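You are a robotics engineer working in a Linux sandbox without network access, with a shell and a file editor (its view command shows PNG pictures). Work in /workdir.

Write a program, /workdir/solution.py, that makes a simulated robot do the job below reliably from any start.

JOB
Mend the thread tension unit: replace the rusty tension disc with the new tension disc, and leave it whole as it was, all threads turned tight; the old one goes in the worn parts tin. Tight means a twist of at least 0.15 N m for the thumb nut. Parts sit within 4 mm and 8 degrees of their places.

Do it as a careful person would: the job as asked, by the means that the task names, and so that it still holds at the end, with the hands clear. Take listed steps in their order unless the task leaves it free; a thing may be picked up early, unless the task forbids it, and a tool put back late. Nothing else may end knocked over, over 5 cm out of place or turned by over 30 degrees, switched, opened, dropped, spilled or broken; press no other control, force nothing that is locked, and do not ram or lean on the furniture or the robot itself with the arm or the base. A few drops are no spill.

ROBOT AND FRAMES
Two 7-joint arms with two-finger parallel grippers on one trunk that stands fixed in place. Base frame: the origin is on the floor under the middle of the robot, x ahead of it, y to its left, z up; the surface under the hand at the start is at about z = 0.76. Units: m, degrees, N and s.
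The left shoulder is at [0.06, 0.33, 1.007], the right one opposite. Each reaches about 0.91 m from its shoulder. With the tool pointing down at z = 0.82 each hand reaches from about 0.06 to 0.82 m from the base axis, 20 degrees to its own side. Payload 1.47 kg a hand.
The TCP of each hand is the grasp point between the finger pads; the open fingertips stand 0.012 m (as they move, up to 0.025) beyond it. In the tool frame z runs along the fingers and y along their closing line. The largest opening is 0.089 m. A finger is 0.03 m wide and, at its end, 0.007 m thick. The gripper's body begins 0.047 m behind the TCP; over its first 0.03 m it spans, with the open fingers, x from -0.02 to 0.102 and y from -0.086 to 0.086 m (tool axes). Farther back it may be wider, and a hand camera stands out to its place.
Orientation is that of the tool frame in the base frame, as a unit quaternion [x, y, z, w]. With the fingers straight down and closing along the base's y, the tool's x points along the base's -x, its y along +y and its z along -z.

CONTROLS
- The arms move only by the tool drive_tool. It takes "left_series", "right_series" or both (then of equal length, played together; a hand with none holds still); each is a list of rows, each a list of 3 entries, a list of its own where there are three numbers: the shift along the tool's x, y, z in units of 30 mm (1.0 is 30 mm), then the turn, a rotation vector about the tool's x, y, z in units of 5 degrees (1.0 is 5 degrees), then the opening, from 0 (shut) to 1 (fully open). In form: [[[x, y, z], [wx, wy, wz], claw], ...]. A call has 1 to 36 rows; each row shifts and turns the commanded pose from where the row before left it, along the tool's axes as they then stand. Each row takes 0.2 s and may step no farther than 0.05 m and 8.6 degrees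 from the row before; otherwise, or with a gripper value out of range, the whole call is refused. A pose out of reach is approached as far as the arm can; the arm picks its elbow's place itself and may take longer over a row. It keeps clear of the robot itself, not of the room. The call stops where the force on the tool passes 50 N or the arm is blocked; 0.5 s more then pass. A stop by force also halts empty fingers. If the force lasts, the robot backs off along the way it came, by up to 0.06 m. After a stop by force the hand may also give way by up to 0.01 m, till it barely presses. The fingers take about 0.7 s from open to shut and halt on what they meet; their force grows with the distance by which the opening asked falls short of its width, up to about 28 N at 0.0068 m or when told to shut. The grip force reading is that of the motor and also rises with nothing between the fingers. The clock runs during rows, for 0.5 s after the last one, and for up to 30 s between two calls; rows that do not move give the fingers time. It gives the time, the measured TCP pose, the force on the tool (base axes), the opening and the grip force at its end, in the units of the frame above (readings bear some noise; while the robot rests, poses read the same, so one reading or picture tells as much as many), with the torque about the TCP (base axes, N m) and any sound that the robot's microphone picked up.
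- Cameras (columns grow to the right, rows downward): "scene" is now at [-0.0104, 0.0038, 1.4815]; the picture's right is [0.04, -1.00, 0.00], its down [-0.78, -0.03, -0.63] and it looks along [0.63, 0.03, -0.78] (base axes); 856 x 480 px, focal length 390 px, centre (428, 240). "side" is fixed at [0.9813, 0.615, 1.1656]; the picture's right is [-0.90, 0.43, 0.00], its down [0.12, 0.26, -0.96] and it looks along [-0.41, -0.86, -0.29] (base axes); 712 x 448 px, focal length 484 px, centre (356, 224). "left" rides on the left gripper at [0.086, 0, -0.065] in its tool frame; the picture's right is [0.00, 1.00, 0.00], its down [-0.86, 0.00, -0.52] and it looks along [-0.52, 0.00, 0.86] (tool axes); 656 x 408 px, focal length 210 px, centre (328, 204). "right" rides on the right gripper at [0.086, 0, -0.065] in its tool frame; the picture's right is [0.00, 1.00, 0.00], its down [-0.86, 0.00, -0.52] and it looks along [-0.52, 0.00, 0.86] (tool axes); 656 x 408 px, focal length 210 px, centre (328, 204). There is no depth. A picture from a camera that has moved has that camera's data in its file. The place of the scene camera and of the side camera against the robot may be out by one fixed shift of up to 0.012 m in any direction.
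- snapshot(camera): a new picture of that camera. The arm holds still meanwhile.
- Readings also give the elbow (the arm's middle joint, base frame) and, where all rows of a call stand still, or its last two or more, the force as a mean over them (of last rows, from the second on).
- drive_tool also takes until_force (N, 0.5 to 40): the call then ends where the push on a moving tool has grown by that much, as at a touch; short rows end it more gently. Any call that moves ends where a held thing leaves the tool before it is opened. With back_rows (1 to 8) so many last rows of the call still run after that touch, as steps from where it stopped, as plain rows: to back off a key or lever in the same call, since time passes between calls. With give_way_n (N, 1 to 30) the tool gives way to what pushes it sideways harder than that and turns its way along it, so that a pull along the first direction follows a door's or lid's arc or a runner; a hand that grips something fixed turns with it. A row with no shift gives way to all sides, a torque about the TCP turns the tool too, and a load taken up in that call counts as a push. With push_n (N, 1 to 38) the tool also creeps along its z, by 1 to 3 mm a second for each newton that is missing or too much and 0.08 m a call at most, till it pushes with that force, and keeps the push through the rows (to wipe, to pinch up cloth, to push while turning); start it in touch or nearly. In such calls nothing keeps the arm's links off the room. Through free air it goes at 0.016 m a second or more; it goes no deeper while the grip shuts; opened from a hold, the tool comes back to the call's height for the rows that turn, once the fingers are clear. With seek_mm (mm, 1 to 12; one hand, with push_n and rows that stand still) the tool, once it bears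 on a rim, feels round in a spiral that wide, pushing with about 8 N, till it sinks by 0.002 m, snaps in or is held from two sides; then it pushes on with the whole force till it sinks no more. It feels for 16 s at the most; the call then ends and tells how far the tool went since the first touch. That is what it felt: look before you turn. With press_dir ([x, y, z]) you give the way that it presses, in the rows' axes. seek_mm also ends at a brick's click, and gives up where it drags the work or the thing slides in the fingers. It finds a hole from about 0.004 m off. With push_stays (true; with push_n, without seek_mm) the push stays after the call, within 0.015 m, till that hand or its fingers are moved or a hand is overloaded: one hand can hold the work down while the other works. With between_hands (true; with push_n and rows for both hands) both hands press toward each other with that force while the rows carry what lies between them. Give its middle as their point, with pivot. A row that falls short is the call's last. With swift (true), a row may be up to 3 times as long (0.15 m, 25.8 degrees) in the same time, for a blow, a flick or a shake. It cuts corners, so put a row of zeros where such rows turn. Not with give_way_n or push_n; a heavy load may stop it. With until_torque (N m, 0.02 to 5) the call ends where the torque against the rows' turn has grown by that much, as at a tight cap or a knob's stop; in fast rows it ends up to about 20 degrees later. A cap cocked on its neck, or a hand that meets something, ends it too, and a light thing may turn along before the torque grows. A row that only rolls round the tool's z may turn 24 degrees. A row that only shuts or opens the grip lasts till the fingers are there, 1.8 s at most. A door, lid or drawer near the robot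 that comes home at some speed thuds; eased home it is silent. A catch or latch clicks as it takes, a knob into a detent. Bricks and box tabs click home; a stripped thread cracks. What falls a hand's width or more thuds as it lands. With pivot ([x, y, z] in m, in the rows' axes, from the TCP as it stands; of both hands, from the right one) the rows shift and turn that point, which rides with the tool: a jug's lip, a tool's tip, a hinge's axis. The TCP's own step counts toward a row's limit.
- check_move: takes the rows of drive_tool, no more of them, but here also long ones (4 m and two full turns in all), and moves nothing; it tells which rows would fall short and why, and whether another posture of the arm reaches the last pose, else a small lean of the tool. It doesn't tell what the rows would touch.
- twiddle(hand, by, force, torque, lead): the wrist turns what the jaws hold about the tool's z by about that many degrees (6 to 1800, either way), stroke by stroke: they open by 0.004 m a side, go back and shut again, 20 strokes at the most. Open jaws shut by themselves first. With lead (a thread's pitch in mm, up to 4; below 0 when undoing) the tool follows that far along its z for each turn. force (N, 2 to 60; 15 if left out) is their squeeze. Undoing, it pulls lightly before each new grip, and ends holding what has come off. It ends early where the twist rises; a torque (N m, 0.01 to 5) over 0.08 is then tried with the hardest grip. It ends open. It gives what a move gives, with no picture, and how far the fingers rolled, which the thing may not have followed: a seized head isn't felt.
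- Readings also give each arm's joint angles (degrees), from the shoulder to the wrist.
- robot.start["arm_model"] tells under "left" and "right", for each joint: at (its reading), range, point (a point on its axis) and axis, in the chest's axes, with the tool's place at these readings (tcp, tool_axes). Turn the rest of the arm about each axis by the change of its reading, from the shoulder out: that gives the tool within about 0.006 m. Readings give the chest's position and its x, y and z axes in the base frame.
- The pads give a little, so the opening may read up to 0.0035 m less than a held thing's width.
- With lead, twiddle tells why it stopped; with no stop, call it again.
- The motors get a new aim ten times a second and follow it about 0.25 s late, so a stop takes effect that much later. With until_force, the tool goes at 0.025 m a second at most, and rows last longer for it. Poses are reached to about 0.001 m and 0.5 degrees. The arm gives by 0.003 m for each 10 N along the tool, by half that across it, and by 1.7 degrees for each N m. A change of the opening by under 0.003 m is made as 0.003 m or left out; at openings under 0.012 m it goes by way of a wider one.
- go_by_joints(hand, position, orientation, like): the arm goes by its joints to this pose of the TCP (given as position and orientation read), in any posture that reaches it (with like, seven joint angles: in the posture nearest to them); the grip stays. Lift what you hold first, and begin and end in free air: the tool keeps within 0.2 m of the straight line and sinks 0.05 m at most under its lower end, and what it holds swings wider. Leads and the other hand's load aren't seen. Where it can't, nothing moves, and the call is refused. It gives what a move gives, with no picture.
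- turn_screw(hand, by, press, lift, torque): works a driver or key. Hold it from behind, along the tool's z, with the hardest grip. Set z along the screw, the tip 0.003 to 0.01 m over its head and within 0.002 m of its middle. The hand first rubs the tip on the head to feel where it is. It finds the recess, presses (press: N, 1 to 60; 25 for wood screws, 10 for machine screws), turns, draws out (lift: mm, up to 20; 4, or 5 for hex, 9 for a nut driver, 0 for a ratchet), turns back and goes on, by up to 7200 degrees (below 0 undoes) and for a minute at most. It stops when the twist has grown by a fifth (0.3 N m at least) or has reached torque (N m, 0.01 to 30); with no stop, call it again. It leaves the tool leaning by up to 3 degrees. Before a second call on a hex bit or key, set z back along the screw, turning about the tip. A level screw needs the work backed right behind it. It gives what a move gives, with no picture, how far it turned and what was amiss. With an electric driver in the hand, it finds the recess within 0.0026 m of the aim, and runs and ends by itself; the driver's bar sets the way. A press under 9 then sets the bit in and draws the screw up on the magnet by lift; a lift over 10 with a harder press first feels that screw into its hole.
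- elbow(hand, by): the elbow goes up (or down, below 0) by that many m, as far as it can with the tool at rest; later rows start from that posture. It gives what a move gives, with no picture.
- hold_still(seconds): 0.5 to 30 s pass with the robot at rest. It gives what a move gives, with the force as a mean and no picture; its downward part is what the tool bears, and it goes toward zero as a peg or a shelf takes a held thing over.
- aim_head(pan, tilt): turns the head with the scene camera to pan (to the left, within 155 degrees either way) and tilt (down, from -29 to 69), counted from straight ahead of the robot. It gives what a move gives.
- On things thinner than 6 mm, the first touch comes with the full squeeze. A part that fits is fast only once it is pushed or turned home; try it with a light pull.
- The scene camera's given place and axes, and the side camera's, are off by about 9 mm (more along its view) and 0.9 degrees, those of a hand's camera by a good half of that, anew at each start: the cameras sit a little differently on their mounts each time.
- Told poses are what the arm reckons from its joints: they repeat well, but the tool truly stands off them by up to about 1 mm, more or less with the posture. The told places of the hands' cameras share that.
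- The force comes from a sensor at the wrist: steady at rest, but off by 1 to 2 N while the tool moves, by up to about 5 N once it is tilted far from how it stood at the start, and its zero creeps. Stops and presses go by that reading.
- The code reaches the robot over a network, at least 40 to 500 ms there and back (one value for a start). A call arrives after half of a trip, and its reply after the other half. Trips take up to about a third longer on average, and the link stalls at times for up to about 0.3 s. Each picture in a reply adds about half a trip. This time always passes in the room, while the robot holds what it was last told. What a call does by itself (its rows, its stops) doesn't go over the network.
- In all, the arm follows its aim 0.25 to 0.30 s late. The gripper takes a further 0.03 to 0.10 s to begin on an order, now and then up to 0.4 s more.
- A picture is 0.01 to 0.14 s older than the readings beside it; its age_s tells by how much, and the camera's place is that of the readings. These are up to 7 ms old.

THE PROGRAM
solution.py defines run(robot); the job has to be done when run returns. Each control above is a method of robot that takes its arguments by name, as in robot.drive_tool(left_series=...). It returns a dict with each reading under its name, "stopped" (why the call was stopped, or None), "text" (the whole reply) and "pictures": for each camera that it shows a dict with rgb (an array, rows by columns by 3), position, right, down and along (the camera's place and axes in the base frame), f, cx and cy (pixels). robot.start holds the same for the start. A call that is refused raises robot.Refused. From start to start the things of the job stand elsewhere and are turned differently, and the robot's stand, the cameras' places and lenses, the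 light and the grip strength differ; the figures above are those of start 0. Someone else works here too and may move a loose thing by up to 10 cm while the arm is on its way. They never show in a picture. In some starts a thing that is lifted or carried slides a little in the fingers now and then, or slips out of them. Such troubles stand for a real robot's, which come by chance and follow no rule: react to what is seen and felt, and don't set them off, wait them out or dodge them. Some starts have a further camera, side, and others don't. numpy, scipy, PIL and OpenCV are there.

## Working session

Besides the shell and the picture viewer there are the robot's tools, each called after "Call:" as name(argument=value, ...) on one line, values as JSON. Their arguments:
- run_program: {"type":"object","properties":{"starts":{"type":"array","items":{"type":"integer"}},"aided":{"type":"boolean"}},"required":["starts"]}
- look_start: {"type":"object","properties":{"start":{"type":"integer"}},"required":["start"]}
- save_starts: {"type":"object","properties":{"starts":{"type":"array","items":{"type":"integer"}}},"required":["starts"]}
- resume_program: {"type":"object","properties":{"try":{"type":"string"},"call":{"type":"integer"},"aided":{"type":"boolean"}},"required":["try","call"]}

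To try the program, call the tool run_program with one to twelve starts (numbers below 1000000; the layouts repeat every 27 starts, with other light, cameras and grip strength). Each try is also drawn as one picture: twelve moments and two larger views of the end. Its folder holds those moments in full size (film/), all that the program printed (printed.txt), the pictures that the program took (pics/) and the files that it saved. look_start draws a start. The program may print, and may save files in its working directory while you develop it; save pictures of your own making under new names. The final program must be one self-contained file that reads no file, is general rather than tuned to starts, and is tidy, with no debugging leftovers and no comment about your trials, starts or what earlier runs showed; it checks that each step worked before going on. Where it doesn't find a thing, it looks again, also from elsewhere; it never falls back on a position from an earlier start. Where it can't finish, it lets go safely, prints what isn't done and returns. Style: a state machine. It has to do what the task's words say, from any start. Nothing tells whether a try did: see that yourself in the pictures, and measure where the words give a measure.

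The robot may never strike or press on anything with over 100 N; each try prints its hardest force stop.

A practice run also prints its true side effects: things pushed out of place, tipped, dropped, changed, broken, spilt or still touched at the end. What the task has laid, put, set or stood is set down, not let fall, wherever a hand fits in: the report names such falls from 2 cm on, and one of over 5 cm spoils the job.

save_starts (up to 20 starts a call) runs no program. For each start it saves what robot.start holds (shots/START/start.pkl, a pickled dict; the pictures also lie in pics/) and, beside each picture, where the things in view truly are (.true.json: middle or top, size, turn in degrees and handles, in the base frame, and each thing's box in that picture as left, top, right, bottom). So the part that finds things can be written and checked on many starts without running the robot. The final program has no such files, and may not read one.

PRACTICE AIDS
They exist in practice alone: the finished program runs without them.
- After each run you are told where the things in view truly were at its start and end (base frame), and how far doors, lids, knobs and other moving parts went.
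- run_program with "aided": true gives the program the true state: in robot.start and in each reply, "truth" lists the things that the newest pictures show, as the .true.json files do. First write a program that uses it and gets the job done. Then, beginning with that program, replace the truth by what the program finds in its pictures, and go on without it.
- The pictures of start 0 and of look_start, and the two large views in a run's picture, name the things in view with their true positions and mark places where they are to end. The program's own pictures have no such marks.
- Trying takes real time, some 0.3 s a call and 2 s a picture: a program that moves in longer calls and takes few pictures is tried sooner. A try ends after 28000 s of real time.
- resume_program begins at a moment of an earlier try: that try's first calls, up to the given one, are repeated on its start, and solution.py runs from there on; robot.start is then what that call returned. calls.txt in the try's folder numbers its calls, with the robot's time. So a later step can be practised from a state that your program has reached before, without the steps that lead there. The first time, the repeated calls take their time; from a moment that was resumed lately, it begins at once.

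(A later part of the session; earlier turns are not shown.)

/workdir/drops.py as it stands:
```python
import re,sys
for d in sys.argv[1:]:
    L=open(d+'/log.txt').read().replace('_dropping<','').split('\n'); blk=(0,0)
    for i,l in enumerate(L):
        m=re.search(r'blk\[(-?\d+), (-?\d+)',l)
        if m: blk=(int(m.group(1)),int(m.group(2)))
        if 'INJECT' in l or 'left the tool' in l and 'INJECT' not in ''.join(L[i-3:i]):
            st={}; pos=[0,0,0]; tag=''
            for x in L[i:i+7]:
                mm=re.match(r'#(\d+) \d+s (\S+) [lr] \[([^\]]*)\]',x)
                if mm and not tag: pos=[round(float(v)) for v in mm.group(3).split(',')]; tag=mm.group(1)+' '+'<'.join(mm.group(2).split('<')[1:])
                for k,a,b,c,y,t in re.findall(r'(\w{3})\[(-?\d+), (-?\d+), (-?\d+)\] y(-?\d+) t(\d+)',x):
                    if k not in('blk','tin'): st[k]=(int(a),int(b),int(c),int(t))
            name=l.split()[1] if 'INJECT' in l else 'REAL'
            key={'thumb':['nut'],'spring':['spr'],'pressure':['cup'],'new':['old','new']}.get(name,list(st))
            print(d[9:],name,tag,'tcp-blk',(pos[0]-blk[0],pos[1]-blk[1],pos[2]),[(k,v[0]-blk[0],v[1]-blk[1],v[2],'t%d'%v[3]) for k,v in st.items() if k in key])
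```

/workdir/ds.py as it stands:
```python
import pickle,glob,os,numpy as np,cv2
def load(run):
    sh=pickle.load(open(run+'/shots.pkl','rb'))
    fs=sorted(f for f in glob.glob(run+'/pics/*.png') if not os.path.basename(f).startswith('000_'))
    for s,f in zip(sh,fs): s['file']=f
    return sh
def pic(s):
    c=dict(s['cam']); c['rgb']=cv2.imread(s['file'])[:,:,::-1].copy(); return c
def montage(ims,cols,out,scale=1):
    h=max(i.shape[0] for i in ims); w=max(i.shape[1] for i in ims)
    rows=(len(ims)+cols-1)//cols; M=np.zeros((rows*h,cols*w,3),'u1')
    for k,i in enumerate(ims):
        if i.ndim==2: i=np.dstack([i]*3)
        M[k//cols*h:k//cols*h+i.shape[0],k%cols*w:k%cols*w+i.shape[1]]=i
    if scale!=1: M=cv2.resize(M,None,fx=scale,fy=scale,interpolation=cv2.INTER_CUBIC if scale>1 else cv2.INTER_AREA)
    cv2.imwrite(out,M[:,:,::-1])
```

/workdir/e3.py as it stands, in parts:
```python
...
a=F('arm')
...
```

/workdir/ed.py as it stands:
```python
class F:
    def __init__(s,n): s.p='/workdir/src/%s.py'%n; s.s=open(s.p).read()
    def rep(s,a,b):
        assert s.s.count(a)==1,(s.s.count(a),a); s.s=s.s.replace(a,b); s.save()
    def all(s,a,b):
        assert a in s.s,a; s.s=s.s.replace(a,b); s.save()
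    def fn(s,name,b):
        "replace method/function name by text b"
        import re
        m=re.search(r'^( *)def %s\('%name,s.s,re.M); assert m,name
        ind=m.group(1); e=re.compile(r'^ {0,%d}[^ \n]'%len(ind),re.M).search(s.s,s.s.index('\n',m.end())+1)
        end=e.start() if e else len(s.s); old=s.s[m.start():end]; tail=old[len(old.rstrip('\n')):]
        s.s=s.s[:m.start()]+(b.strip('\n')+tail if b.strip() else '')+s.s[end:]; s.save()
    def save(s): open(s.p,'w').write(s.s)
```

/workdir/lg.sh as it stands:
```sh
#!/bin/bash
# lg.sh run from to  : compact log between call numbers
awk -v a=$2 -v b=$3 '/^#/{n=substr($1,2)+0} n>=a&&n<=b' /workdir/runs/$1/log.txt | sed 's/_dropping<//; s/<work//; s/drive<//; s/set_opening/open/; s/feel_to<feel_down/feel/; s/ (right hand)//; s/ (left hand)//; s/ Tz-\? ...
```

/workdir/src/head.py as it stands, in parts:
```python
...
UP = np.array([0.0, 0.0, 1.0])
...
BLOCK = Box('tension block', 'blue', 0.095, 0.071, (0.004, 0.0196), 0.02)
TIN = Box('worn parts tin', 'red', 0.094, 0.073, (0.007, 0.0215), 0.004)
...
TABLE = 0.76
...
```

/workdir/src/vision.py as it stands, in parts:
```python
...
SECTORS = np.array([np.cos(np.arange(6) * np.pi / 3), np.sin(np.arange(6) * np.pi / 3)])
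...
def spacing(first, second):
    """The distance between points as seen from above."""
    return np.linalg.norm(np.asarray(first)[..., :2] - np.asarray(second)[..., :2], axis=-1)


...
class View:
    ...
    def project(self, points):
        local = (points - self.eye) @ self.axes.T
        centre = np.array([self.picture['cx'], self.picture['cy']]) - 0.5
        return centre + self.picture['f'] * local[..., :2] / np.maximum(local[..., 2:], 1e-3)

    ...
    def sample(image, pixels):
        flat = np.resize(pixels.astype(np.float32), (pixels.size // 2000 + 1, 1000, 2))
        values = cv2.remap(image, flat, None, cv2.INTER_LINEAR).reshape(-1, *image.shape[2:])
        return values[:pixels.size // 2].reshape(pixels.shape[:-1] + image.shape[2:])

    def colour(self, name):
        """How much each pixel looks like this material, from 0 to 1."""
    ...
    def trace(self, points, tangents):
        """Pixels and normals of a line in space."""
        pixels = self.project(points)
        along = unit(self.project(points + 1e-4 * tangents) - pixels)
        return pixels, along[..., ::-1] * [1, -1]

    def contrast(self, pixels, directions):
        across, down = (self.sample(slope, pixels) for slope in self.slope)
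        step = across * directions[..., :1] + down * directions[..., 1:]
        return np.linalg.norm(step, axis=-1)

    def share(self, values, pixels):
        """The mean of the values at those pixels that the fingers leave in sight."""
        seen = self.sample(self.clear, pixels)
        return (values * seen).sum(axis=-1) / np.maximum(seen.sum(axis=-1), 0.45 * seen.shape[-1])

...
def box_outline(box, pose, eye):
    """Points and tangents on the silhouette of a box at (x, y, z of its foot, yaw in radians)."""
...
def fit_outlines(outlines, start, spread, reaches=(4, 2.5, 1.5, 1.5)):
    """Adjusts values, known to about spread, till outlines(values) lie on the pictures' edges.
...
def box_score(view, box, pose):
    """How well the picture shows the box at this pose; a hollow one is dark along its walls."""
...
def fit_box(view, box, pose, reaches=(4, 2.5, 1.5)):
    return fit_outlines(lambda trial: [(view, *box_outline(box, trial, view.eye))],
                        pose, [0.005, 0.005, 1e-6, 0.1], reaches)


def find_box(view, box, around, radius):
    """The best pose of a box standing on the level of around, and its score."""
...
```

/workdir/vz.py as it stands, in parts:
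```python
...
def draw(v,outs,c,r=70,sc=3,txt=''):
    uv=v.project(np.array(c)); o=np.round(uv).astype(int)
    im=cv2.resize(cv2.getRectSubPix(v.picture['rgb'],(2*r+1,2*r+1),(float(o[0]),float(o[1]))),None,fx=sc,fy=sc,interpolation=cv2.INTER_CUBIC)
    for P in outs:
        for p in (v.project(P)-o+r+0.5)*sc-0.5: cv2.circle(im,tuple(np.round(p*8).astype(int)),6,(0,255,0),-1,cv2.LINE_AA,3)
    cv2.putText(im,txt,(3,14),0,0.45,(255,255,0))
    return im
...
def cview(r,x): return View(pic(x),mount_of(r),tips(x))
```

View /tmp/a.png

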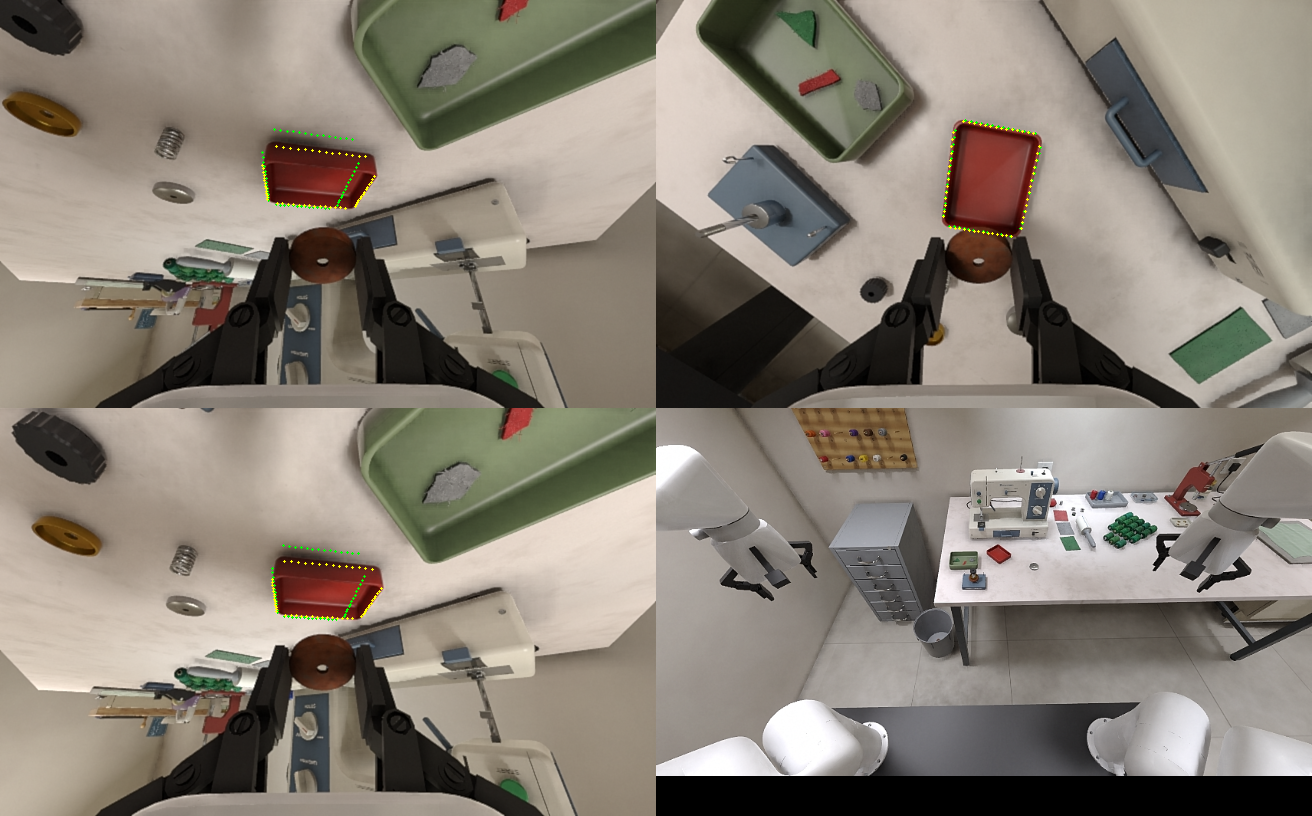

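```bash
cd /workdir && python3 - <<'E'
from ed import F
v=F('vision')
v.rep('''        pose = fit_box(view, box, np.append(grid[peak], yaw), np.geomspace(max(pixels, 2), 1.5, 4))
        best = max(best, (pose, box_score(view, box, pose)), key=lambda each: each[1])
''','''        for turn in (0, np.pi / 2):
            pose = fit_box(view, box, np.append(grid[peak], yaw + turn), np.geomspace(max(pixels, 2), 1.5, 4))
            best = max(best, (pose, box_score(view, box, pose)), key=lambda each: each[1])
''')
E
cat > t_box.py <<'E'
from vz import *
import sys
for r in sorted(glob.glob(sys.argv[1])):
    out=[]
    sh=load(r); n=0
    for x in sh:
        for key,box,tag in (('tin',TIN,'look<discard'),('blk',BLOCK,'hover_over_stud')):
            if tag in x['tag'] and n<22:
                n+=1
                T=x['truth'][key]; c=np.r_[T['centre'][:2],TABLE]; v=cview(r,x); t=time.time(); p,s=find_box(v,box,c,0.14); t=time.time()-t
                out.append('%s %.2f/%.1f/%d'%(key[0],s,1000*spacing(p,c),abs((np.degrees(p[3])-T['yaw']+90)%180-90)) if p is not None else key+' none')
    print(r[9:],'%.2fs'%t,' '.join(out),flush=True)
E
python3 t_box.py 'runs/022*'
```

```text
start27 0.07s b 0.79/1.4/0 b 0.86/1.1/0 b 0.87/1.1/0 b 0.89/1.2/0 t 0.77/1.1/0 t 0.83/1.0/0 b 0.84/0.8/0 b 0.81/0.8/0 b 0.83/0.9/0 b 0.84/0.9/0 b 0.78/1.1/0 b 0.74/1.2/0
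start28 0.11s b 0.72/1.0/1 b 0.85/0.6/1 b 0.86/0.2/1 b 0.88/0.7/1 t 0.75/1.7/1 t 0.86/1.6/1 b 0.85/0.7/1 b 0.71/2.4/1 b 0.81/0.3/1 b 0.84/1.0/1 b 0.71/0.6/0 b 0.79/1.8/0
start29 0.06s b 0.77/0.9/0 b 0.85/1.5/0 b 0.87/1.4/0 b 0.87/1.4/0 t 0.81/1.5/0 t 0.87/1.5/0 b 0.87/1.4/0 b 0.88/1.4/0 b 0.85/1.6/0 b 0.85/2.0/0 b 0.81/1.5/0 b 0.81/0.5/0
start30 0.06s b 0.78/1.0/0 b 0.82/0.3/0 b 0.84/0.2/0 b 0.83/0.4/0 t 0.73/4.5/0 t 0.92/0.8/0 t 0.69/4.5/0 t 0.88/0.7/0 t 0.66/4.4/0 t 0.87/0.4/1 t 0.70/4.5/0 t 0.88/0.6/0 t 0.65/4.3/0 t 0.88/0.4/0 t 0.69/4.3/0 t 0.88/0.6/1 t 0.66/4.2/0 t 0.86/0.5/0 t 0.69/4.2/0 t 0.84/0.6/0 t 0.66/4.3/0 t 0.84/0.6/0
start31 0.14s b 0.83/0.2/0 b 0.83/0.8/0 b 0.88/1.2/0 b 0.89/0.2/0 t 0.74/1.4/0 t 0.81/1.1/0 b 0.86/0.5/0 b 0.86/0.8/0 b 0.89/1.1/0 b 0.78/1.1/0 b 0.75/1.1/0 b 0.71/0.2/1
start32 0.10s b 0.82/0.4/1 b 0.87/0.7/0 b 0.88/0.5/0 b 0.89/0.8/0 t 0.79/3.5/1 t 0.85/1.2/0 b 0.82/0.7/0 b 0.78/0.7/0 b 0.85/0.8/0 b 0.87/1.0/1 b 0.81/1.4/0 b 0.81/1.5/0
start33 0.06s b 0.78/1.9/0 b 0.83/0.3/0 b 0.84/0.2/0 b 0.90/0.1/0 t 0.78/1.7/0 t 0.84/1.8/0 b 0.78/0.0/0 b 0.87/0.2/0 b 0.79/0.2/0 b 0.79/0.5/0 b 0.72/0.4/0 b 0.79/1.1/0
start41 0.06s b 0.75/0.6/0 b 0.85/1.1/0 b 0.87/1.2/0 b 0.88/1.0/0 t 0.76/2.8/0 t 0.86/2.1/0 b 0.86/0.8/0 b 0.73/3.9/0 b 0.84/0.8/0 b 0.81/2.3/0 b 0.77/2.9/0 b 0.81/0.3/0 b 0.80/0.3/0
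start43 0.09s b 0.82/1.6/0 b 0.80/1.0/0 b 0.83/1.1/0 b 0.88/0.6/0 t 0.87/2.3/0 t 0.85/2.4/0 b 0.80/0.6/0 b 0.77/0.3/0 b 0.75/0.5/0 b 0.81/0.3/0 b 0.72/1.2/0 b 0.83/1.2/0
start48 0.09s b 0.66/0.5/0 b 0.76/1.7/0 b 0.79/1.6/0 b 0.65/1.2/0 t 0.44/2.9/3 t 0.60/1.1/0 b 0.88/0.7/0 b 0.78/1.7/0 b 0.77/0.8/0 b 0.70/1.2/0 b 0.71/0.3/0 b 0.76/1.6/0
start50 0.06s b 0.72/0.4/0 b 0.85/0.8/0 b 0.88/0.8/0 b 0.83/1.0/0 t 0.85/1.4/0 t 0.85/1.8/0 b 0.83/0.9/0 b 0.87/0.9/0 b 0.84/1.0/0 b 0.74/1.4/0 b 0.71/0.9/0 b 0.81/1.5/0
start53 0.10s b 0.80/1.0/0 b 0.85/1.3/0 b 0.87/1.0/0 b 0.88/0.8/0 t 0.55/0.8/1 t 0.56/1.8/0 b 0.82/1.6/0 b 0.80/1.7/0 b 0.83/0.8/0 b 0.85/0.3/0 b 0.82/0.8/0 b 0.79/1.0/0
```

```bash
cd /workdir && python3 ev.py runs/022_start{41,48,27,28}; python3 drops.py runs/022*; for s in 48 28; do n=$(grep -n "rest<recover" runs/022_start$s/log.txt | head -1 | sed 's/.*:#\([0-9]*\).*/\1/'); echo == $s; ./lg.sh 022_start$s $((n-6)) $((n+3)) 190; done
```

```text
== 022_start41 The tension unit is mended.
  67 recover
  75 spr r0.58 e7 c0.61 [1, -2, 0] tilt 0 true 180 z770 blk d58
  192 recover
== 022_start48 The tension unit is mended.
  125 recover
  133 cup r1.04 e1 c0.99 [0, 1, 0] tilt 0 true 0 z764 blk d227
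== 022_start27 The tension unit is mended.
  65 recover
  72 spr r0.63 e2 c0.76 [1, -2, -1] tilt 90 true 90 z767 blk d108
  96 spr r0.76 e1 c0.83 [0, -1, 0] tilt 0 true 180 z770 blk d136
== 022_start28 The tension unit is mended.
  117 recover
  125 cup r1.08 e2 c0.92 [0, 1, -1] tilt 0 true 0 z764 blk d185
start27 REAL 64 move<go<travel<hover tcp-blk (628, -235, 873) [('spr', 488, -149, 767, 't90')]
start30 REAL 694 move<go<travel<hover tcp-blk (702, -215, 873) [('old', 684, -199, 768, 't168')]
start41 REAL 66 move<go<set_down<put_aside tcp-blk (67, -109, 823) [('spr', 19, -55, 770, 't180')]
== 48
#119 211s lift<rise<lift_clear<let_go r [617.3, -70.2, 872.2] ln0.5,0.4 yw-49 j-106 F[0.0, 0.1, -0.2] w52.2/0  
#120 213s move<go<travel<hover r [535.3, -189.1, 872.2] ln-0.1,0.0 yw-50 j-114 F[0.2, -0.3, -0.1] w44.8/0  
#121 snap 21 right look<pick 
   pick pressure disc [ 0.5344 -0.1879  0.7636] 0.9083771049313051
#122 215s move<go<grasp r [534.8, -188.1, 822.7] ln-0.1,0.0 yw-50 j-113 F[-0.1, -0.1, -0.1] w44.8/0  cup[537, -222, 764] y-146
#123 217s feel_to<descend<grasp r [535.0, -188.1, 786.6] ln-0.1,0.0 yw-50 j-113 F[0.2, -0.3, -0.1] w44.8/0  cup[540, -285, 764] y-146
#124 219s open<grasp r [535.1, -188.1, 786.8] ln-0.1,0.0 yw-50 j-113 F[0.1, -0.3, 0.0] w0.0/22  
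#125 220s rest<recover r [535.1, -188.1, 786.8] ln-0.1,0.0 yw-50 j-113 F[0.2, -0.3, 0.0] w0.0/23  
#126 221s open<let_go<recover r [535.1, -188.1, 786.8] ln-0.1,0.0 yw-50 j-113 F[0.0, -0.3, 0.1] w42.9/0  
#127 223s lift<rise<lift_clear<let_go r [534.6, -188.2, 873.2] ln0.0,0.0 yw-50 j-113 F[0.1, -0.1, 0.2] w42.9/0  
#128 224s move<go<travel<views_from r [535.2, -189.8, 949.3] ln0.3,0.0 yw-43 j-120 F[0.1, -0.2, -0.4] w88.8/0  
== 28
#111 189s lift<rise<lift_clear<let_go r [644.6, -75.4, 872.5] ln0.2,0.5 yw-41 j-106 F[0.0, 0.1, 0.3] w52.0/0  
#112 191s move<go<travel<hover r [550.2, -142.8, 872.5] ln-0.0,-0.1 yw-40 j-112 F[-0.1, 0.2, 0.3] w44.8/0  
#113 snap 19 right look<pick 
   pick pressure disc [ 0.55   -0.1435  0.7634] 0.8691178870814172
#114 192s move<go<grasp r [550.4, -143.3, 822.8] ln-0.0,-0.1 yw-40 j-109 F[-0.1, 0.2, 0.9] w44.8/0  cup[504, -183, 764] y-132
#115 195s feel_to<descend<grasp r [550.3, -143.0, 786.8] ln-0.1,-0.1 yw-40 j-107 F[-0.2, 0.2, 0.0] w44.8/0  cup[497, -189, 764] y-132
#116 196s open<grasp r [550.3, -143.0, 787.0] ln-0.0,-0.1 yw-40 j-107 F[-0.2, 0.2, -0.1] w0.0/21  
#117 197s rest<recover r [550.3, -143.0, 787.0] ln-0.0,-0.1 yw-40 j-107 F[-0.3, 0.3, 0.0] w0.0/22  
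#118 198s open<let_go<recover r [550.3, -143.0, 787.0] ln-0.0,-0.1 yw-40 j-107 F[-0.2, 0.2, -0.1] w42.8/0  
#119 200s lift<rise<lift_clear<let_go r [549.9, -143.7, 872.1] ln-0.0,-0.1 yw-40 j-112 F[-0.4, 0.1, -0.3] w42.8/0  
#120 201s move<go<travel<views_from r [549.5, -143.2, 948.7] ln-0.0,-0.1 yw-32 j-122 F[-0.3, -0.3, -0.1] w88.8/0  
```

```bash
cd /workdir && ./lg.sh 022_start41 125 206 200 | grep -v "open<\|lift<rise" | cut -c1-190
```

```text
#125 snap 25 right look<pick 
   pick new disc [ 0.7547 -0.0804  0.764 ] 0.9040160869675953
#126 236s move<go<grasp r [751.4, -80.0, 822.3] ln7.8,-1.4 yw-10 j-138 F[0.3, -0.4, 0.0] w53.2/0  
#127 239s feel_to<descend<grasp r [752.0, -79.5, 786.6] ln7.9,-1.4 yw-10 j-137 F[0.0, -0.3, 0.2] w53.2/0  
#130 246s move<go<travel<hover r [581.5, -324.6, 872.4] ln0.2,-0.2 yw-10 j-159 F[0.0, 0.2, -0.1] w40.0/28  
#131 247s move<go<travel<hover r [582.0, -324.9, 872.8] ln-0.0,-0.1 yw-40 j-131 F[0.3, 0.0, -0.2] w40.0/28  
#132 248s move<go<travel<hover r [561.9, -354.8, 872.7] ln6.3,-5.1 yw-40 j-130 F[-0.1, -0.4, -0.2] w40.0/28  
#133 snap 26 right look<put_aside 
#134 250s move<go<set_down<put_aside r [570.8, -362.3, 816.6] ln6.4,-5.2 yw-40 j-125 F[0.1, -0.5, -0.1] w40.0/27  
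#135 253s feel<set_down<put_aside r [570.7, -362.5, 786.8] ln6.3,-5.2 yw-40 j-122 F[0.0, -0.5, 0.6] w40.0/28 STOP 10: force 
#138 258s move<go<travel<hover r [573.6, -362.8, 873.2] ln-0.1,0.3 yw-40 j-136 F[0.4, -0.2, 0.1] w52.1/0  
#139 snap 27 right look<pick 
   pick new disc [ 0.5732 -0.365   0.764 ] 0.9368738170078986
#140 259s move<go<grasp r [573.8, -365.0, 821.6] ln-0.2,0.2 yw-40 j-134 F[0.2, 0.1, -0.1] w52.1/0  
#141 262s feel_to<descend<grasp r [573.6, -365.7, 786.2] ln-0.2,0.2 yw-40 j-132 F[0.3, -0.1, 0.1] w52.1/0  
#144 268s move<go<travel<hover_over_stud r [630.4, -171.9, 874.7] ln0.2,-0.2 yw-47 j-106 F[0.2, 0.1, -0.3] w40.0/28  
#145 snap 28 right look<hover_over_stud<fit 
   box tension block [ 0.6294 -0.1717  0.76    0.749 ] 0.856281159298994
   held new disc [0.0002] 0.7066371333669467
#146 270s move<go<fit r [630.0, -171.8, 865.8] ln0.2,-0.2 yw-47 j-106 F[0.2, -0.1, -0.2] w40.0/28  
#147 272s feel<thread_on<fit r [630.5, -172.0, 840.6] ln0.2,-0.2 yw-47 j-105 F[0.4, 0.0, 0.4] w40.0/28 STOP 8: force 
#148 274s feel<thread_on<fit r [630.4, -172.0, 840.6] ln0.2,-0.2 yw-47 j-105 F[0.2, 0.0, 0.4] w40.0/28 STOP 2: force 
#149 280s thread_on<fit r [629.7, -171.4, 817.0] ln-0.0,-0.1 yw-47 j-104 F[0.3, 0.0, 0.5] w40.0/28 the right tool went since the first touch: [-0.0006, 0.0007, -0.0234] STOP 3: it sank and b
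#150 281s feel<thread_on<fit r [629.8, -171.4, 817.0] ln-0.0,-0.1 yw-47 j-104 F[0.1, -0.1, 0.3] w40.0/28 STOP 2: force 
#153 286s move<go<travel<hover r [644.5, -336.0, 873.0] ln0.0,0.1 yw-50 j-121 F[0.4, 0.2, 0.1] w44.8/0  
#154 snap 29 right look<pick 
   pick pressure disc [ 0.6451 -0.3366  0.764 ] 0.8344006316303472
#155 288s move<go<grasp r [646.1, -336.1, 822.4] ln0.0,0.0 yw-50 j-119 F[0.5, 0.0, 0.1] w44.8/0  
#156 291s feel_to<descend<grasp r [645.8, -336.5, 787.7] ln0.0,0.0 yw-50 j-118 F[0.2, 0.1, 0.2] w44.8/0  
#159 296s move<go<travel<hover_over_stud r [629.3, -172.6, 874.9] ln-0.0,-0.1 yw-45 j-109 F[0.1, -0.3, -0.4] w31.9/28  
#160 snap 30 right look<hover_over_stud<fit 
   box tension block [ 0.6294 -0.1717  0.76    0.7504] 0.84476820262524
   held pressure disc [0.0012] 0.5997048136070902
#161 298s move<go<fit r [630.0, -172.9, 866.4] ln-0.0,-0.1 yw-45 j-108 F[0.3, -0.1, -0.2] w31.9/28  
#162 300s feel<thread_on<fit r [630.4, -172.3, 846.6] ln-0.1,0.0 yw-45 j-108 F[0.4, 0.1, 0.4] w31.9/27 STOP 7: force 
#163 302s feel<thread_on<fit r [630.4, -172.3, 846.6] ln-0.1,-0.1 yw-45 j-108 F[0.1, 0.0, 0.3] w31.9/27 STOP 2: force 
#164 308s thread_on<fit r [629.9, -171.1, 826.2] ln0.2,-0.4 yw-45 j-107 F[0.4, -0.1, 0.7] w31.9/28 the right tool went since the first touch: [-0.0006, 0.001, -0.0205] STOP 3: it sank and be
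#165 309s feel<thread_on<fit r [629.9, -171.1, 826.2] ln0.2,-0.4 yw-45 j-107 F[0.2, 0.0, 0.4] w31.9/28 STOP 2: force 
#168 314s move<go<travel<hover r [695.3, -279.5, 872.6] ln0.0,0.1 yw-30 j-134 F[0.3, -0.1, 0.2] w27.7/0  
#169 snap 31 right look<pick 
   pick spring [ 0.6951 -0.2726  0.7705] 0.774618248603025
#170 316s move<go<grasp r [695.4, -272.5, 828.4] ln0.1,-0.0 yw-30 j-133 F[0.2, 0.0, 0.1] w27.7/0  
#171 318s feel_to<descend<grasp r [694.6, -273.0, 793.1] ln0.1,-0.0 yw-30 j-132 F[0.2, -0.1, 0.1] w27.7/0  
#174 324s move<go<travel<hover_over_stud r [629.4, -172.4, 875.5] ln-0.3,-0.1 yw-43 j-110 F[0.2, -0.3, 0.3] w14.3/17  spr[629, -173, 853] y-173 t180
#175 snap 32 right look<hover_over_stud<fit spr[629, -172, 853] y-173 t180
   box tension block [ 0.6297 -0.1714  0.76    0.7518] 0.8367366033755237
   held spring [-0.0011] 0.4921731530882358
#176 326s move<go<fit r [629.5, -170.6, 872.9] ln0.2,-0.1 yw-43 j-110 F[0.1, 0.0, 0.0] w14.3/17  spr[630, -171, 851] y-173 t180
#177 329s feel<thread_on<fit r [629.4, -170.6, 834.5] ln0.1,-0.1 yw-43 j-109 F[0.1, 0.0, 0.3] w14.3/17 STOP 12: force spr[629, -171, 812] y-173 t180
#180 333s move<go<travel<hover r [587.8, -288.9, 872.8] ln-0.1,0.0 yw-40 j-127 F[0.2, 0.1, 0.0] w38.4/0  
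#181 snap 33 right look<pick 
   pick thumb nut [ 0.5881 -0.2899  0.7675] 0.8219648955216009
#182 335s move<go<grasp r [588.0, -290.0, 823.7] ln-0.1,-0.1 yw-40 j-125 F[0.0, 0.1, 0.3] w38.4/0  
#183 338s feel_to<descend<grasp r [588.0, -289.9, 787.9] ln-0.1,-0.1 yw-40 j-123 F[0.2, 0.1, 0.1] w38.4/0  
#186 343s move<go<travel<hover_over_stud r [629.5, -170.9, 875.7] ln0.1,-0.1 yw-6 j-145 F[0.1, 0.2, -0.1] w25.2/28  nut[629, -171, 855] y-77 t1
#187 snap 34 right look<hover_over_stud<fit nut[629, -171, 856] y-77 t1
   box tension block [ 0.6307 -0.1726  0.76    0.7485] 0.8094273199893577
   held thumb nut [-0.0001] 0.6828989796203733
#188 345s move<go<fit r [630.7, -172.4, 866.9] ln0.2,-0.0 yw-6 j-145 F[0.2, 0.1, 0.1] w25.2/27  nut[630, -172, 847] y-77 t1
#189 346s feel<thread_on<fit r [629.9, -171.9, 857.7] ln0.1,0.1 yw-6 j-145 F[-1.4, 1.0, -0.7] w24.9/28 STOP 4: force blk[629, -172, 796] y-137 nut[629, -172, 838] y-81
#190 350s fit r [631.2, -172.9, 859.9] ln0.2,0.3 yw64 j125 F[0.2, -1.0, 4.0] w24.9/28  nut[631, -173, 840] y-12
#191 351s lift<comes_away<fit r [630.6, -172.7, 861.9] ln0.2,0.3 yw64 j125 F[0.1, -0.1, 0.0] w24.9/28  nut[630, -173, 842] y-12
#192 353s rest<recover r [630.9, -172.8, 862.0] ln0.2,0.3 yw64 j125 F[0.2, -0.1, 0.0] w24.9/28  nut[631, -173, 842] y-12
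#194 358s move<go<travel<hover_over_stud r [630.4, -172.5, 873.8] ln-0.3,0.1 yw-21 j-133 F[0.1, 0.1, 0.0] w24.9/28  nut[630, -172, 854] y-96
#195 snap 35 right look<hover_over_stud<fit 
   box tension block [ 0.6311 -0.1739  0.76    0.7478] 0.7787371348755138
   held thumb nut [0.] 0.6918576435342054
#196 359s move<go<fit r [631.2, -173.7, 866.1] ln-0.2,0.0 yw-21 j-132 F[0.1, 0.1, -0.1] w24.9/28  nut[631, -174, 846] y-96
#197 361s feel<thread_on<fit r [631.3, -173.6, 860.0] ln-0.3,0.1 yw-21 j-132 F[0.3, 0.2, 0.4] w24.9/28 STOP 4: force nut[631, -174, 840] y-96
#198 362s feel<thread_on<fit r [631.5, -173.5, 860.0] ln-0.3,0.1 yw-21 j-132 F[0.2, 0.1, 0.6] w24.9/28 STOP 2: force nut[631, -173, 840] y-96
#199 371s thread_on<fit r [629.4, -171.8, 856.5] ln-0.2,-0.1 yw-21 j-132 F[0.4, -0.1, 0.7] w24.9/28 the right tool went since the first touch: [-0.0021, 0.0018, -0.0035] STOP 3: it sank and 
#200 372s feel<thread_on<fit r [629.4, -171.8, 856.5] ln-0.2,0.0 yw-21 j-132 F[0.4, 0.1, 0.6] w24.9/28 STOP 2: force 
#201 376s fit r [629.3, -171.2, 855.6] ln-0.2,0.1 yw49 j138 F[-0.1, 0.4, 1.6] w24.9/28  
#202 377s lift<comes_away<fit r [629.3, -171.2, 855.6] ln-0.3,0.0 yw49 j138 F[2.1, 0.7, -3.8] w24.9/28  
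#203 378s lift<comes_away<fit r [629.3, -171.2, 855.6] ln-0.3,0.0 yw49 j138 F[-1.5, -0.2, 1.1] w24.9/27  
#206 384s move<go<travel<hover_over_stud r [631.8, -174.2, 874.2] ln-0.1,-0.3 yw-28 j-126 F[0.4, 0.0, 0.1] w36.7/0  
```

```bash
cd /workdir && python3 - <<'E'
from vz import *
r='runs/022_start41'; sh=load(r); ims=[]
for i in (28,30,34,35,36,37):
    x=sh[i]; v=cview(r,x); T=x['truth']['blk']; c=np.r_[T['centre'][:2],TABLE]
    p,s=find_box(v,BLOCK,c,0.14); print(i,x['tag'],(p[:2]-c[:2])*1000,np.degrees(p[3]),T['yaw'],s,x['cam'].get('age_s'))
    ims.append(draw(v,[box_outline(BLOCK,p,v.eye)[0]],c+0.02*UP,85,3,str(i)))
montage(ims,3,'/tmp/a.png')
E
```

```text
28 look<hover_over_stud<fit<work [ 0.38998887 -0.69660902] 42.91269536330595 -137.0 0.8563003481473767 0.042
30 look<hover_over_stud<fit<work [ 2.51450477 -2.97949397] 42.86877972713667 -137.0 0.7342949118079038 0.021
34 look<hover_over_stud<fit<work [ 1.69495101 -1.62690666] 42.931975095659475 -137.0 0.8079843944349362 0.046
35 look<hover_over_stud<fit<work [ 2.15245788 -1.89327231] 42.860008269759724 -137.0 0.7723169958128401 0.047
36 look<hover_over_stud<reach_nut<screw_down<work [0.25590395 0.11633388] 43.06145172758749 -137.0 0.8120805888045683 0.047
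37 look<hover_over_stud<inspect<work [ 0.28582779 -0.04271588] 42.77883894190621 -138.0 0.8035169036896278 0.042
```

View /tmp/a.png

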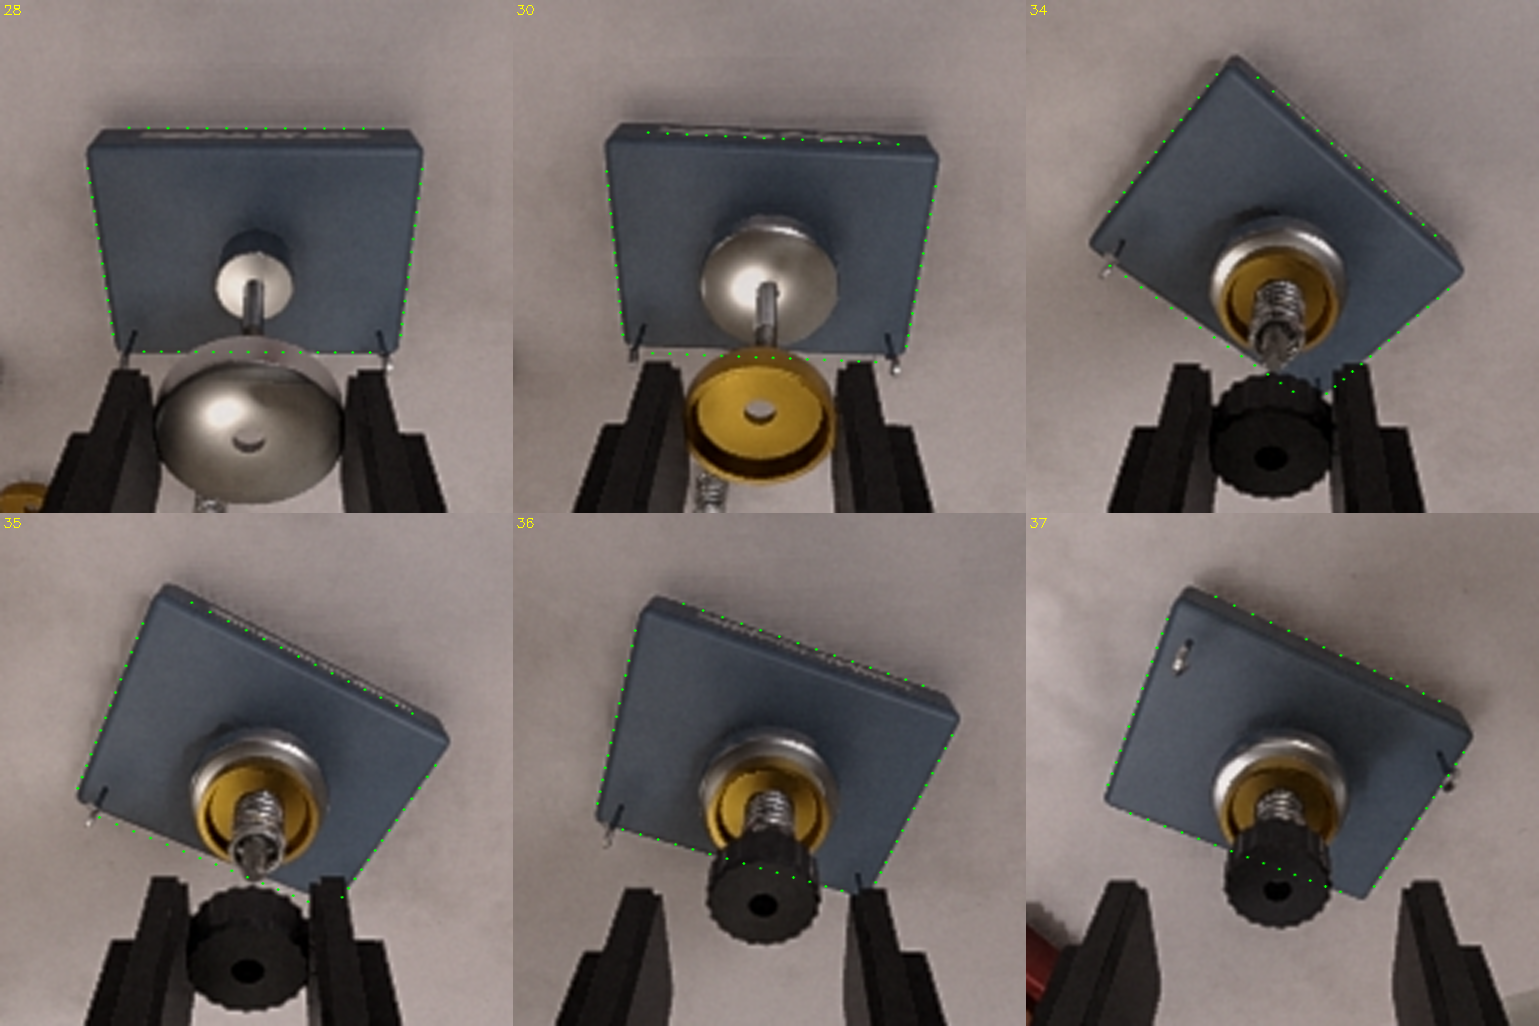

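```bash
cd /workdir && python3 - <<'E'
from ed import F
v=F('vision')
v.fn('fit_box','''
def fit_box(view, box, starts, reaches):
    """The best pose of a box close to one of the starts, and its score."""
    poses = [fit_outlines(lambda trial: [(view, *box_outline(box, trial, view.eye))],
                          start, [0.005, 0.005, 1e-6, 0.1], reaches) for start in starts]
    scores = [box_score(view, box, pose) for pose in poses]
    return poses[np.argmax(scores)], max(scores)
''')
v.rep('''        for turn in (0, np.pi / 2):
            pose = fit_box(view, box, np.append(grid[peak], yaw + turn), np.geomspace(max(pixels, 2), 1.5, 4))
            best = max(best, (pose, box_score(view, box, pose)), key=lambda each: each[1])
''','''        starts = [np.append(grid[peak], yaw + turn) for turn in (0, np.pi / 2)]
        pose, _ = fit_box(view, box, starts, np.geomspace(max(pixels, 2), 1.5, 4))
        starts = [pose] + [pose + [*shift, 0, 0] for shift in 0.003 * SECTORS.T]
        best = max(best, fit_box(view, box, starts, (2.5, 1.5, 1.5)), key=lambda each: each[1])
''')
E
python3 t_box.py 'runs/022*' | cut -c1-200
```

```text
start27 0.18s b 0.79/1.4/0 b 0.86/1.1/0 b 0.87/1.0/0 b 0.89/1.1/0 t 0.77/1.0/0 t 0.83/0.9/0 b 0.84/0.8/0 b 0.82/1.1/0 b 0.84/0.9/0 b 0.84/0.9/0 b 0.78/1.1/0 b 0.73/1.1/0
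start28 0.33s b 0.72/1.0/1 b 0.85/0.7/1 b 0.87/0.6/1 b 0.88/0.8/1 t 0.78/1.2/1 t 0.86/1.4/1 b 0.86/1.2/1 b 0.82/0.4/1 b 0.87/0.7/1 b 0.84/1.0/1 b 0.83/0.8/0 b 0.79/1.8/0
start29 0.18s b 0.77/0.9/0 b 0.85/2.3/0 b 0.87/1.4/0 b 0.88/2.2/0 t 0.81/1.8/0 t 0.87/1.9/0 b 0.88/2.1/0 b 0.88/1.4/0 b 0.86/2.3/0 b 0.86/1.5/0 b 0.81/1.5/0 b 0.81/0.8/0
start30 0.16s b 0.78/1.0/0 b 0.83/0.5/0 b 0.84/0.2/0 b 0.83/0.4/0 t 0.73/4.5/0 t 0.93/1.1/1 t 0.69/4.5/0 t 0.89/1.7/0 t 0.66/4.4/0 t 0.87/0.8/0 t 0.70/4.5/0 t 0.89/0.8/1 t 0.66/4.3/0 t 0.88/0.7/0 t 0.
start31 0.44s b 0.83/0.1/0 b 0.83/0.9/0 b 0.88/1.2/0 b 0.89/0.2/0 t 0.75/1.1/0 t 0.81/1.1/0 b 0.86/0.5/0 b 0.86/0.7/0 b 0.89/1.2/0 b 0.78/1.1/0 b 0.75/1.1/0 b 0.71/0.2/1
start32 0.31s b 0.82/0.4/1 b 0.87/0.9/0 b 0.89/0.6/1 b 0.89/0.9/0 t 0.81/3.8/1 t 0.85/1.0/0 b 0.82/0.7/0 b 0.79/0.9/0 b 0.85/1.1/0 b 0.87/1.0/1 b 0.81/1.4/0 b 0.81/1.5/0
start33 0.16s b 0.80/0.9/0 b 0.83/0.3/0 b 0.84/0.2/0 b 0.90/0.1/0 t 0.78/1.5/0 t 0.85/1.7/0 b 0.78/0.0/0 b 0.87/1.1/0 b 0.79/0.1/0 b 0.79/0.5/0 b 0.72/0.4/0 b 0.79/1.1/0
start41 0.17s b 0.75/0.6/0 b 0.85/1.1/0 b 0.87/0.9/0 b 0.88/1.0/0 t 0.77/1.4/0 t 0.86/2.0/0 b 0.86/0.8/0 b 0.84/0.8/0 b 0.84/0.8/0 b 0.81/2.3/0 b 0.83/0.3/0 b 0.81/0.3/0 b 0.81/0.3/0
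start43 0.31s b 0.82/1.6/0 b 0.80/1.0/0 b 0.83/1.1/0 b 0.88/0.6/0 t 0.88/1.8/0 t 0.86/2.1/0 b 0.81/0.6/0 b 0.77/0.3/0 b 0.75/0.5/0 b 0.81/0.3/0 b 0.72/1.4/0 b 0.83/1.2/0
start48 0.30s b 0.67/2.7/0 b 0.78/0.7/0 b 0.81/0.4/0 b 0.82/0.4/0 t 0.55/5.5/1 t 0.65/1.7/0 b 0.88/0.8/0 b 0.78/1.8/0 b 0.77/1.6/0 b 0.70/1.2/0 b 0.71/0.5/0 b 0.76/1.5/0
start50 0.17s b 0.72/0.4/0 b 0.86/0.6/0 b 0.88/0.7/0 b 0.88/0.9/0 t 0.85/1.4/0 t 0.85/1.8/0 b 0.84/0.9/0 b 0.87/1.0/0 b 0.86/1.0/0 b 0.84/3.7/0 b 0.74/1.6/1 b 0.81/1.5/0
start53 0.31s b 0.80/1.1/0 b 0.86/1.0/0 b 0.87/1.0/0 b 0.88/0.8/0 t 0.58/0.6/1 t 0.60/1.8/0 b 0.85/0.7/0 b 0.85/1.4/0 b 0.85/1.8/0 b 0.85/0.3/0 b 0.82/0.8/0 b 0.79/1.1/0
```

```bash
cd /workdir && cat > t_box2.py <<'E'
from vz import *
import sys,pickle
res=[]
for r in sorted(glob.glob('runs/01[78]_*')+glob.glob('runs/022*')):
    if not os.path.exists(r+'/shots.pkl'): continue
    sh=load(r)
    for i,x in enumerate(sh):
        if 'hover_over_stud' not in x['tag'] or 'file' not in x: continue
        T=x['truth']['blk']; c=np.r_[T['centre'][:2],TABLE]
        try: v=cview(r,x)
        except Exception as e: print(r,e); break
        p0=np.r_[c,np.radians(T['yaw'])]
        starts=[p0]+[p0+[*s,0,0] for s in 0.003*SECTORS.T]
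        cand=[]
        for st in starts:
            p,s=fit_box(v,BLOCK,[st],(2.5,1.5,1.5))
            P,Tn=box_outline(BLOCK,p,v.eye); px,n=v.trace(P,Tn); n*=np.sign(np.sum((px-v.project(p[:3]+0.02*UP))*n,-1,keepdims=True))
            con=v.share(v.contrast(px,n),px)
            sh_=lambda d:v.sample(v.shade,px+d*n)
            step=v.share(np.clip(np.minimum.reduce([sh_(d) for d in (2,3,4,5)])-sh_(-1.5),0,0.6),px)
            step2=v.share(np.clip(np.minimum.reduce([sh_(d) for d in (1.5,2.5,3.5,4.5)])-sh_(-1.5),0,0.3),px)
            tab=v.share(1-np.maximum.reduce([v.sample(v.colour('blue'),px+d*n) for d in (2,3,4)]),px)
            cand.append([*(1000*(p[:2]-c[:2])),s,con,step,step2,tab])
        res.append((r,i,np.array(cand)))
pickle.dump(res,open('/tmp/box2.pkl','wb'))
E
time python3 t_box2.py; cat > t_box3.py <<'E'
import pickle,numpy as np
res=pickle.load(open('/tmp/box2.pkl','rb')); print(len(res))
med={r:np.median([c[0,:2] for rr,i,c in res if rr==r],axis=0) for r in {x[0] for x in res}}
for name,f in dict(first=lambda c:-np.arange(len(c)),score=lambda c:c[:,2],con=lambda c:c[:,3],step=lambda c:c[:,4],step2=lambda c:c[:,5],tab=lambda c:c[:,6],st=lambda c:c[:,2]*c[:,6],ss=lambda c:c[:,2]*c[:,4],worst=lambda c:np.hypot(c[:,0],c[:,1])).items():
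    e=np.array([np.linalg.norm(c[np.argmax(f(c)),:2]-med[r]) for r,i,c in res])
    print(name,'mean %.2f'%e.mean(),'>1.5:',(e>1.5).sum(),'>2:',(e>2).sum(),'>3:',(e>3).sum(),[(res[k][0][5:],res[k][1]) for k in np.where(e>2)[0][:5]])
E
python3 t_box3.py
```

```text
332
first mean 0.40 >1.5: 6 >2: 2 >3: 0 [('017_start18', 15), ('018_start14', 34)]
score mean 0.52 >1.5: 15 >2: 10 >3: 7 [('017_start15', 8), ('017_start15', 34), ('017_start23', 6), ('018_start14', 34), ('018_start15', 10)]
con mean 0.40 >1.5: 4 >2: 2 >3: 1 [('018_start14', 34), ('018_start21', 21)]
step mean 0.42 >1.5: 6 >2: 1 >3: 0 [('018_start14', 34)]
step2 mean 0.49 >1.5: 19 >2: 7 >3: 1 [('017_start21', 22), ('018_start14', 15), ('018_start14', 34), ('018_start21', 10), ('018_start21', 31)]
tab mean 0.48 >1.5: 13 >2: 10 >3: 5 [('017_start15', 34), ('017_start18', 15), ('017_start23', 6), ('018_start14', 34), ('018_start15', 18)]
st mean 0.49 >1.5: 13 >2: 6 >3: 5 [('017_start15', 8), ('017_start15', 34), ('018_start14', 34), ('018_start15', 10), ('018_start15', 25)]
ss mean 0.42 >1.5: 7 >2: 1 >3: 0 [('018_start14', 34)]
worst mean 3.21 >1.5: 291 >2: 280 >3: 215 [('017_start13', 6), ('017_start13', 41), ('017_start13', 42), ('017_start13', 43), ('017_start15', 6)]
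real	1m16.720s
user	1m14.910s
sys	0m0.630s
```

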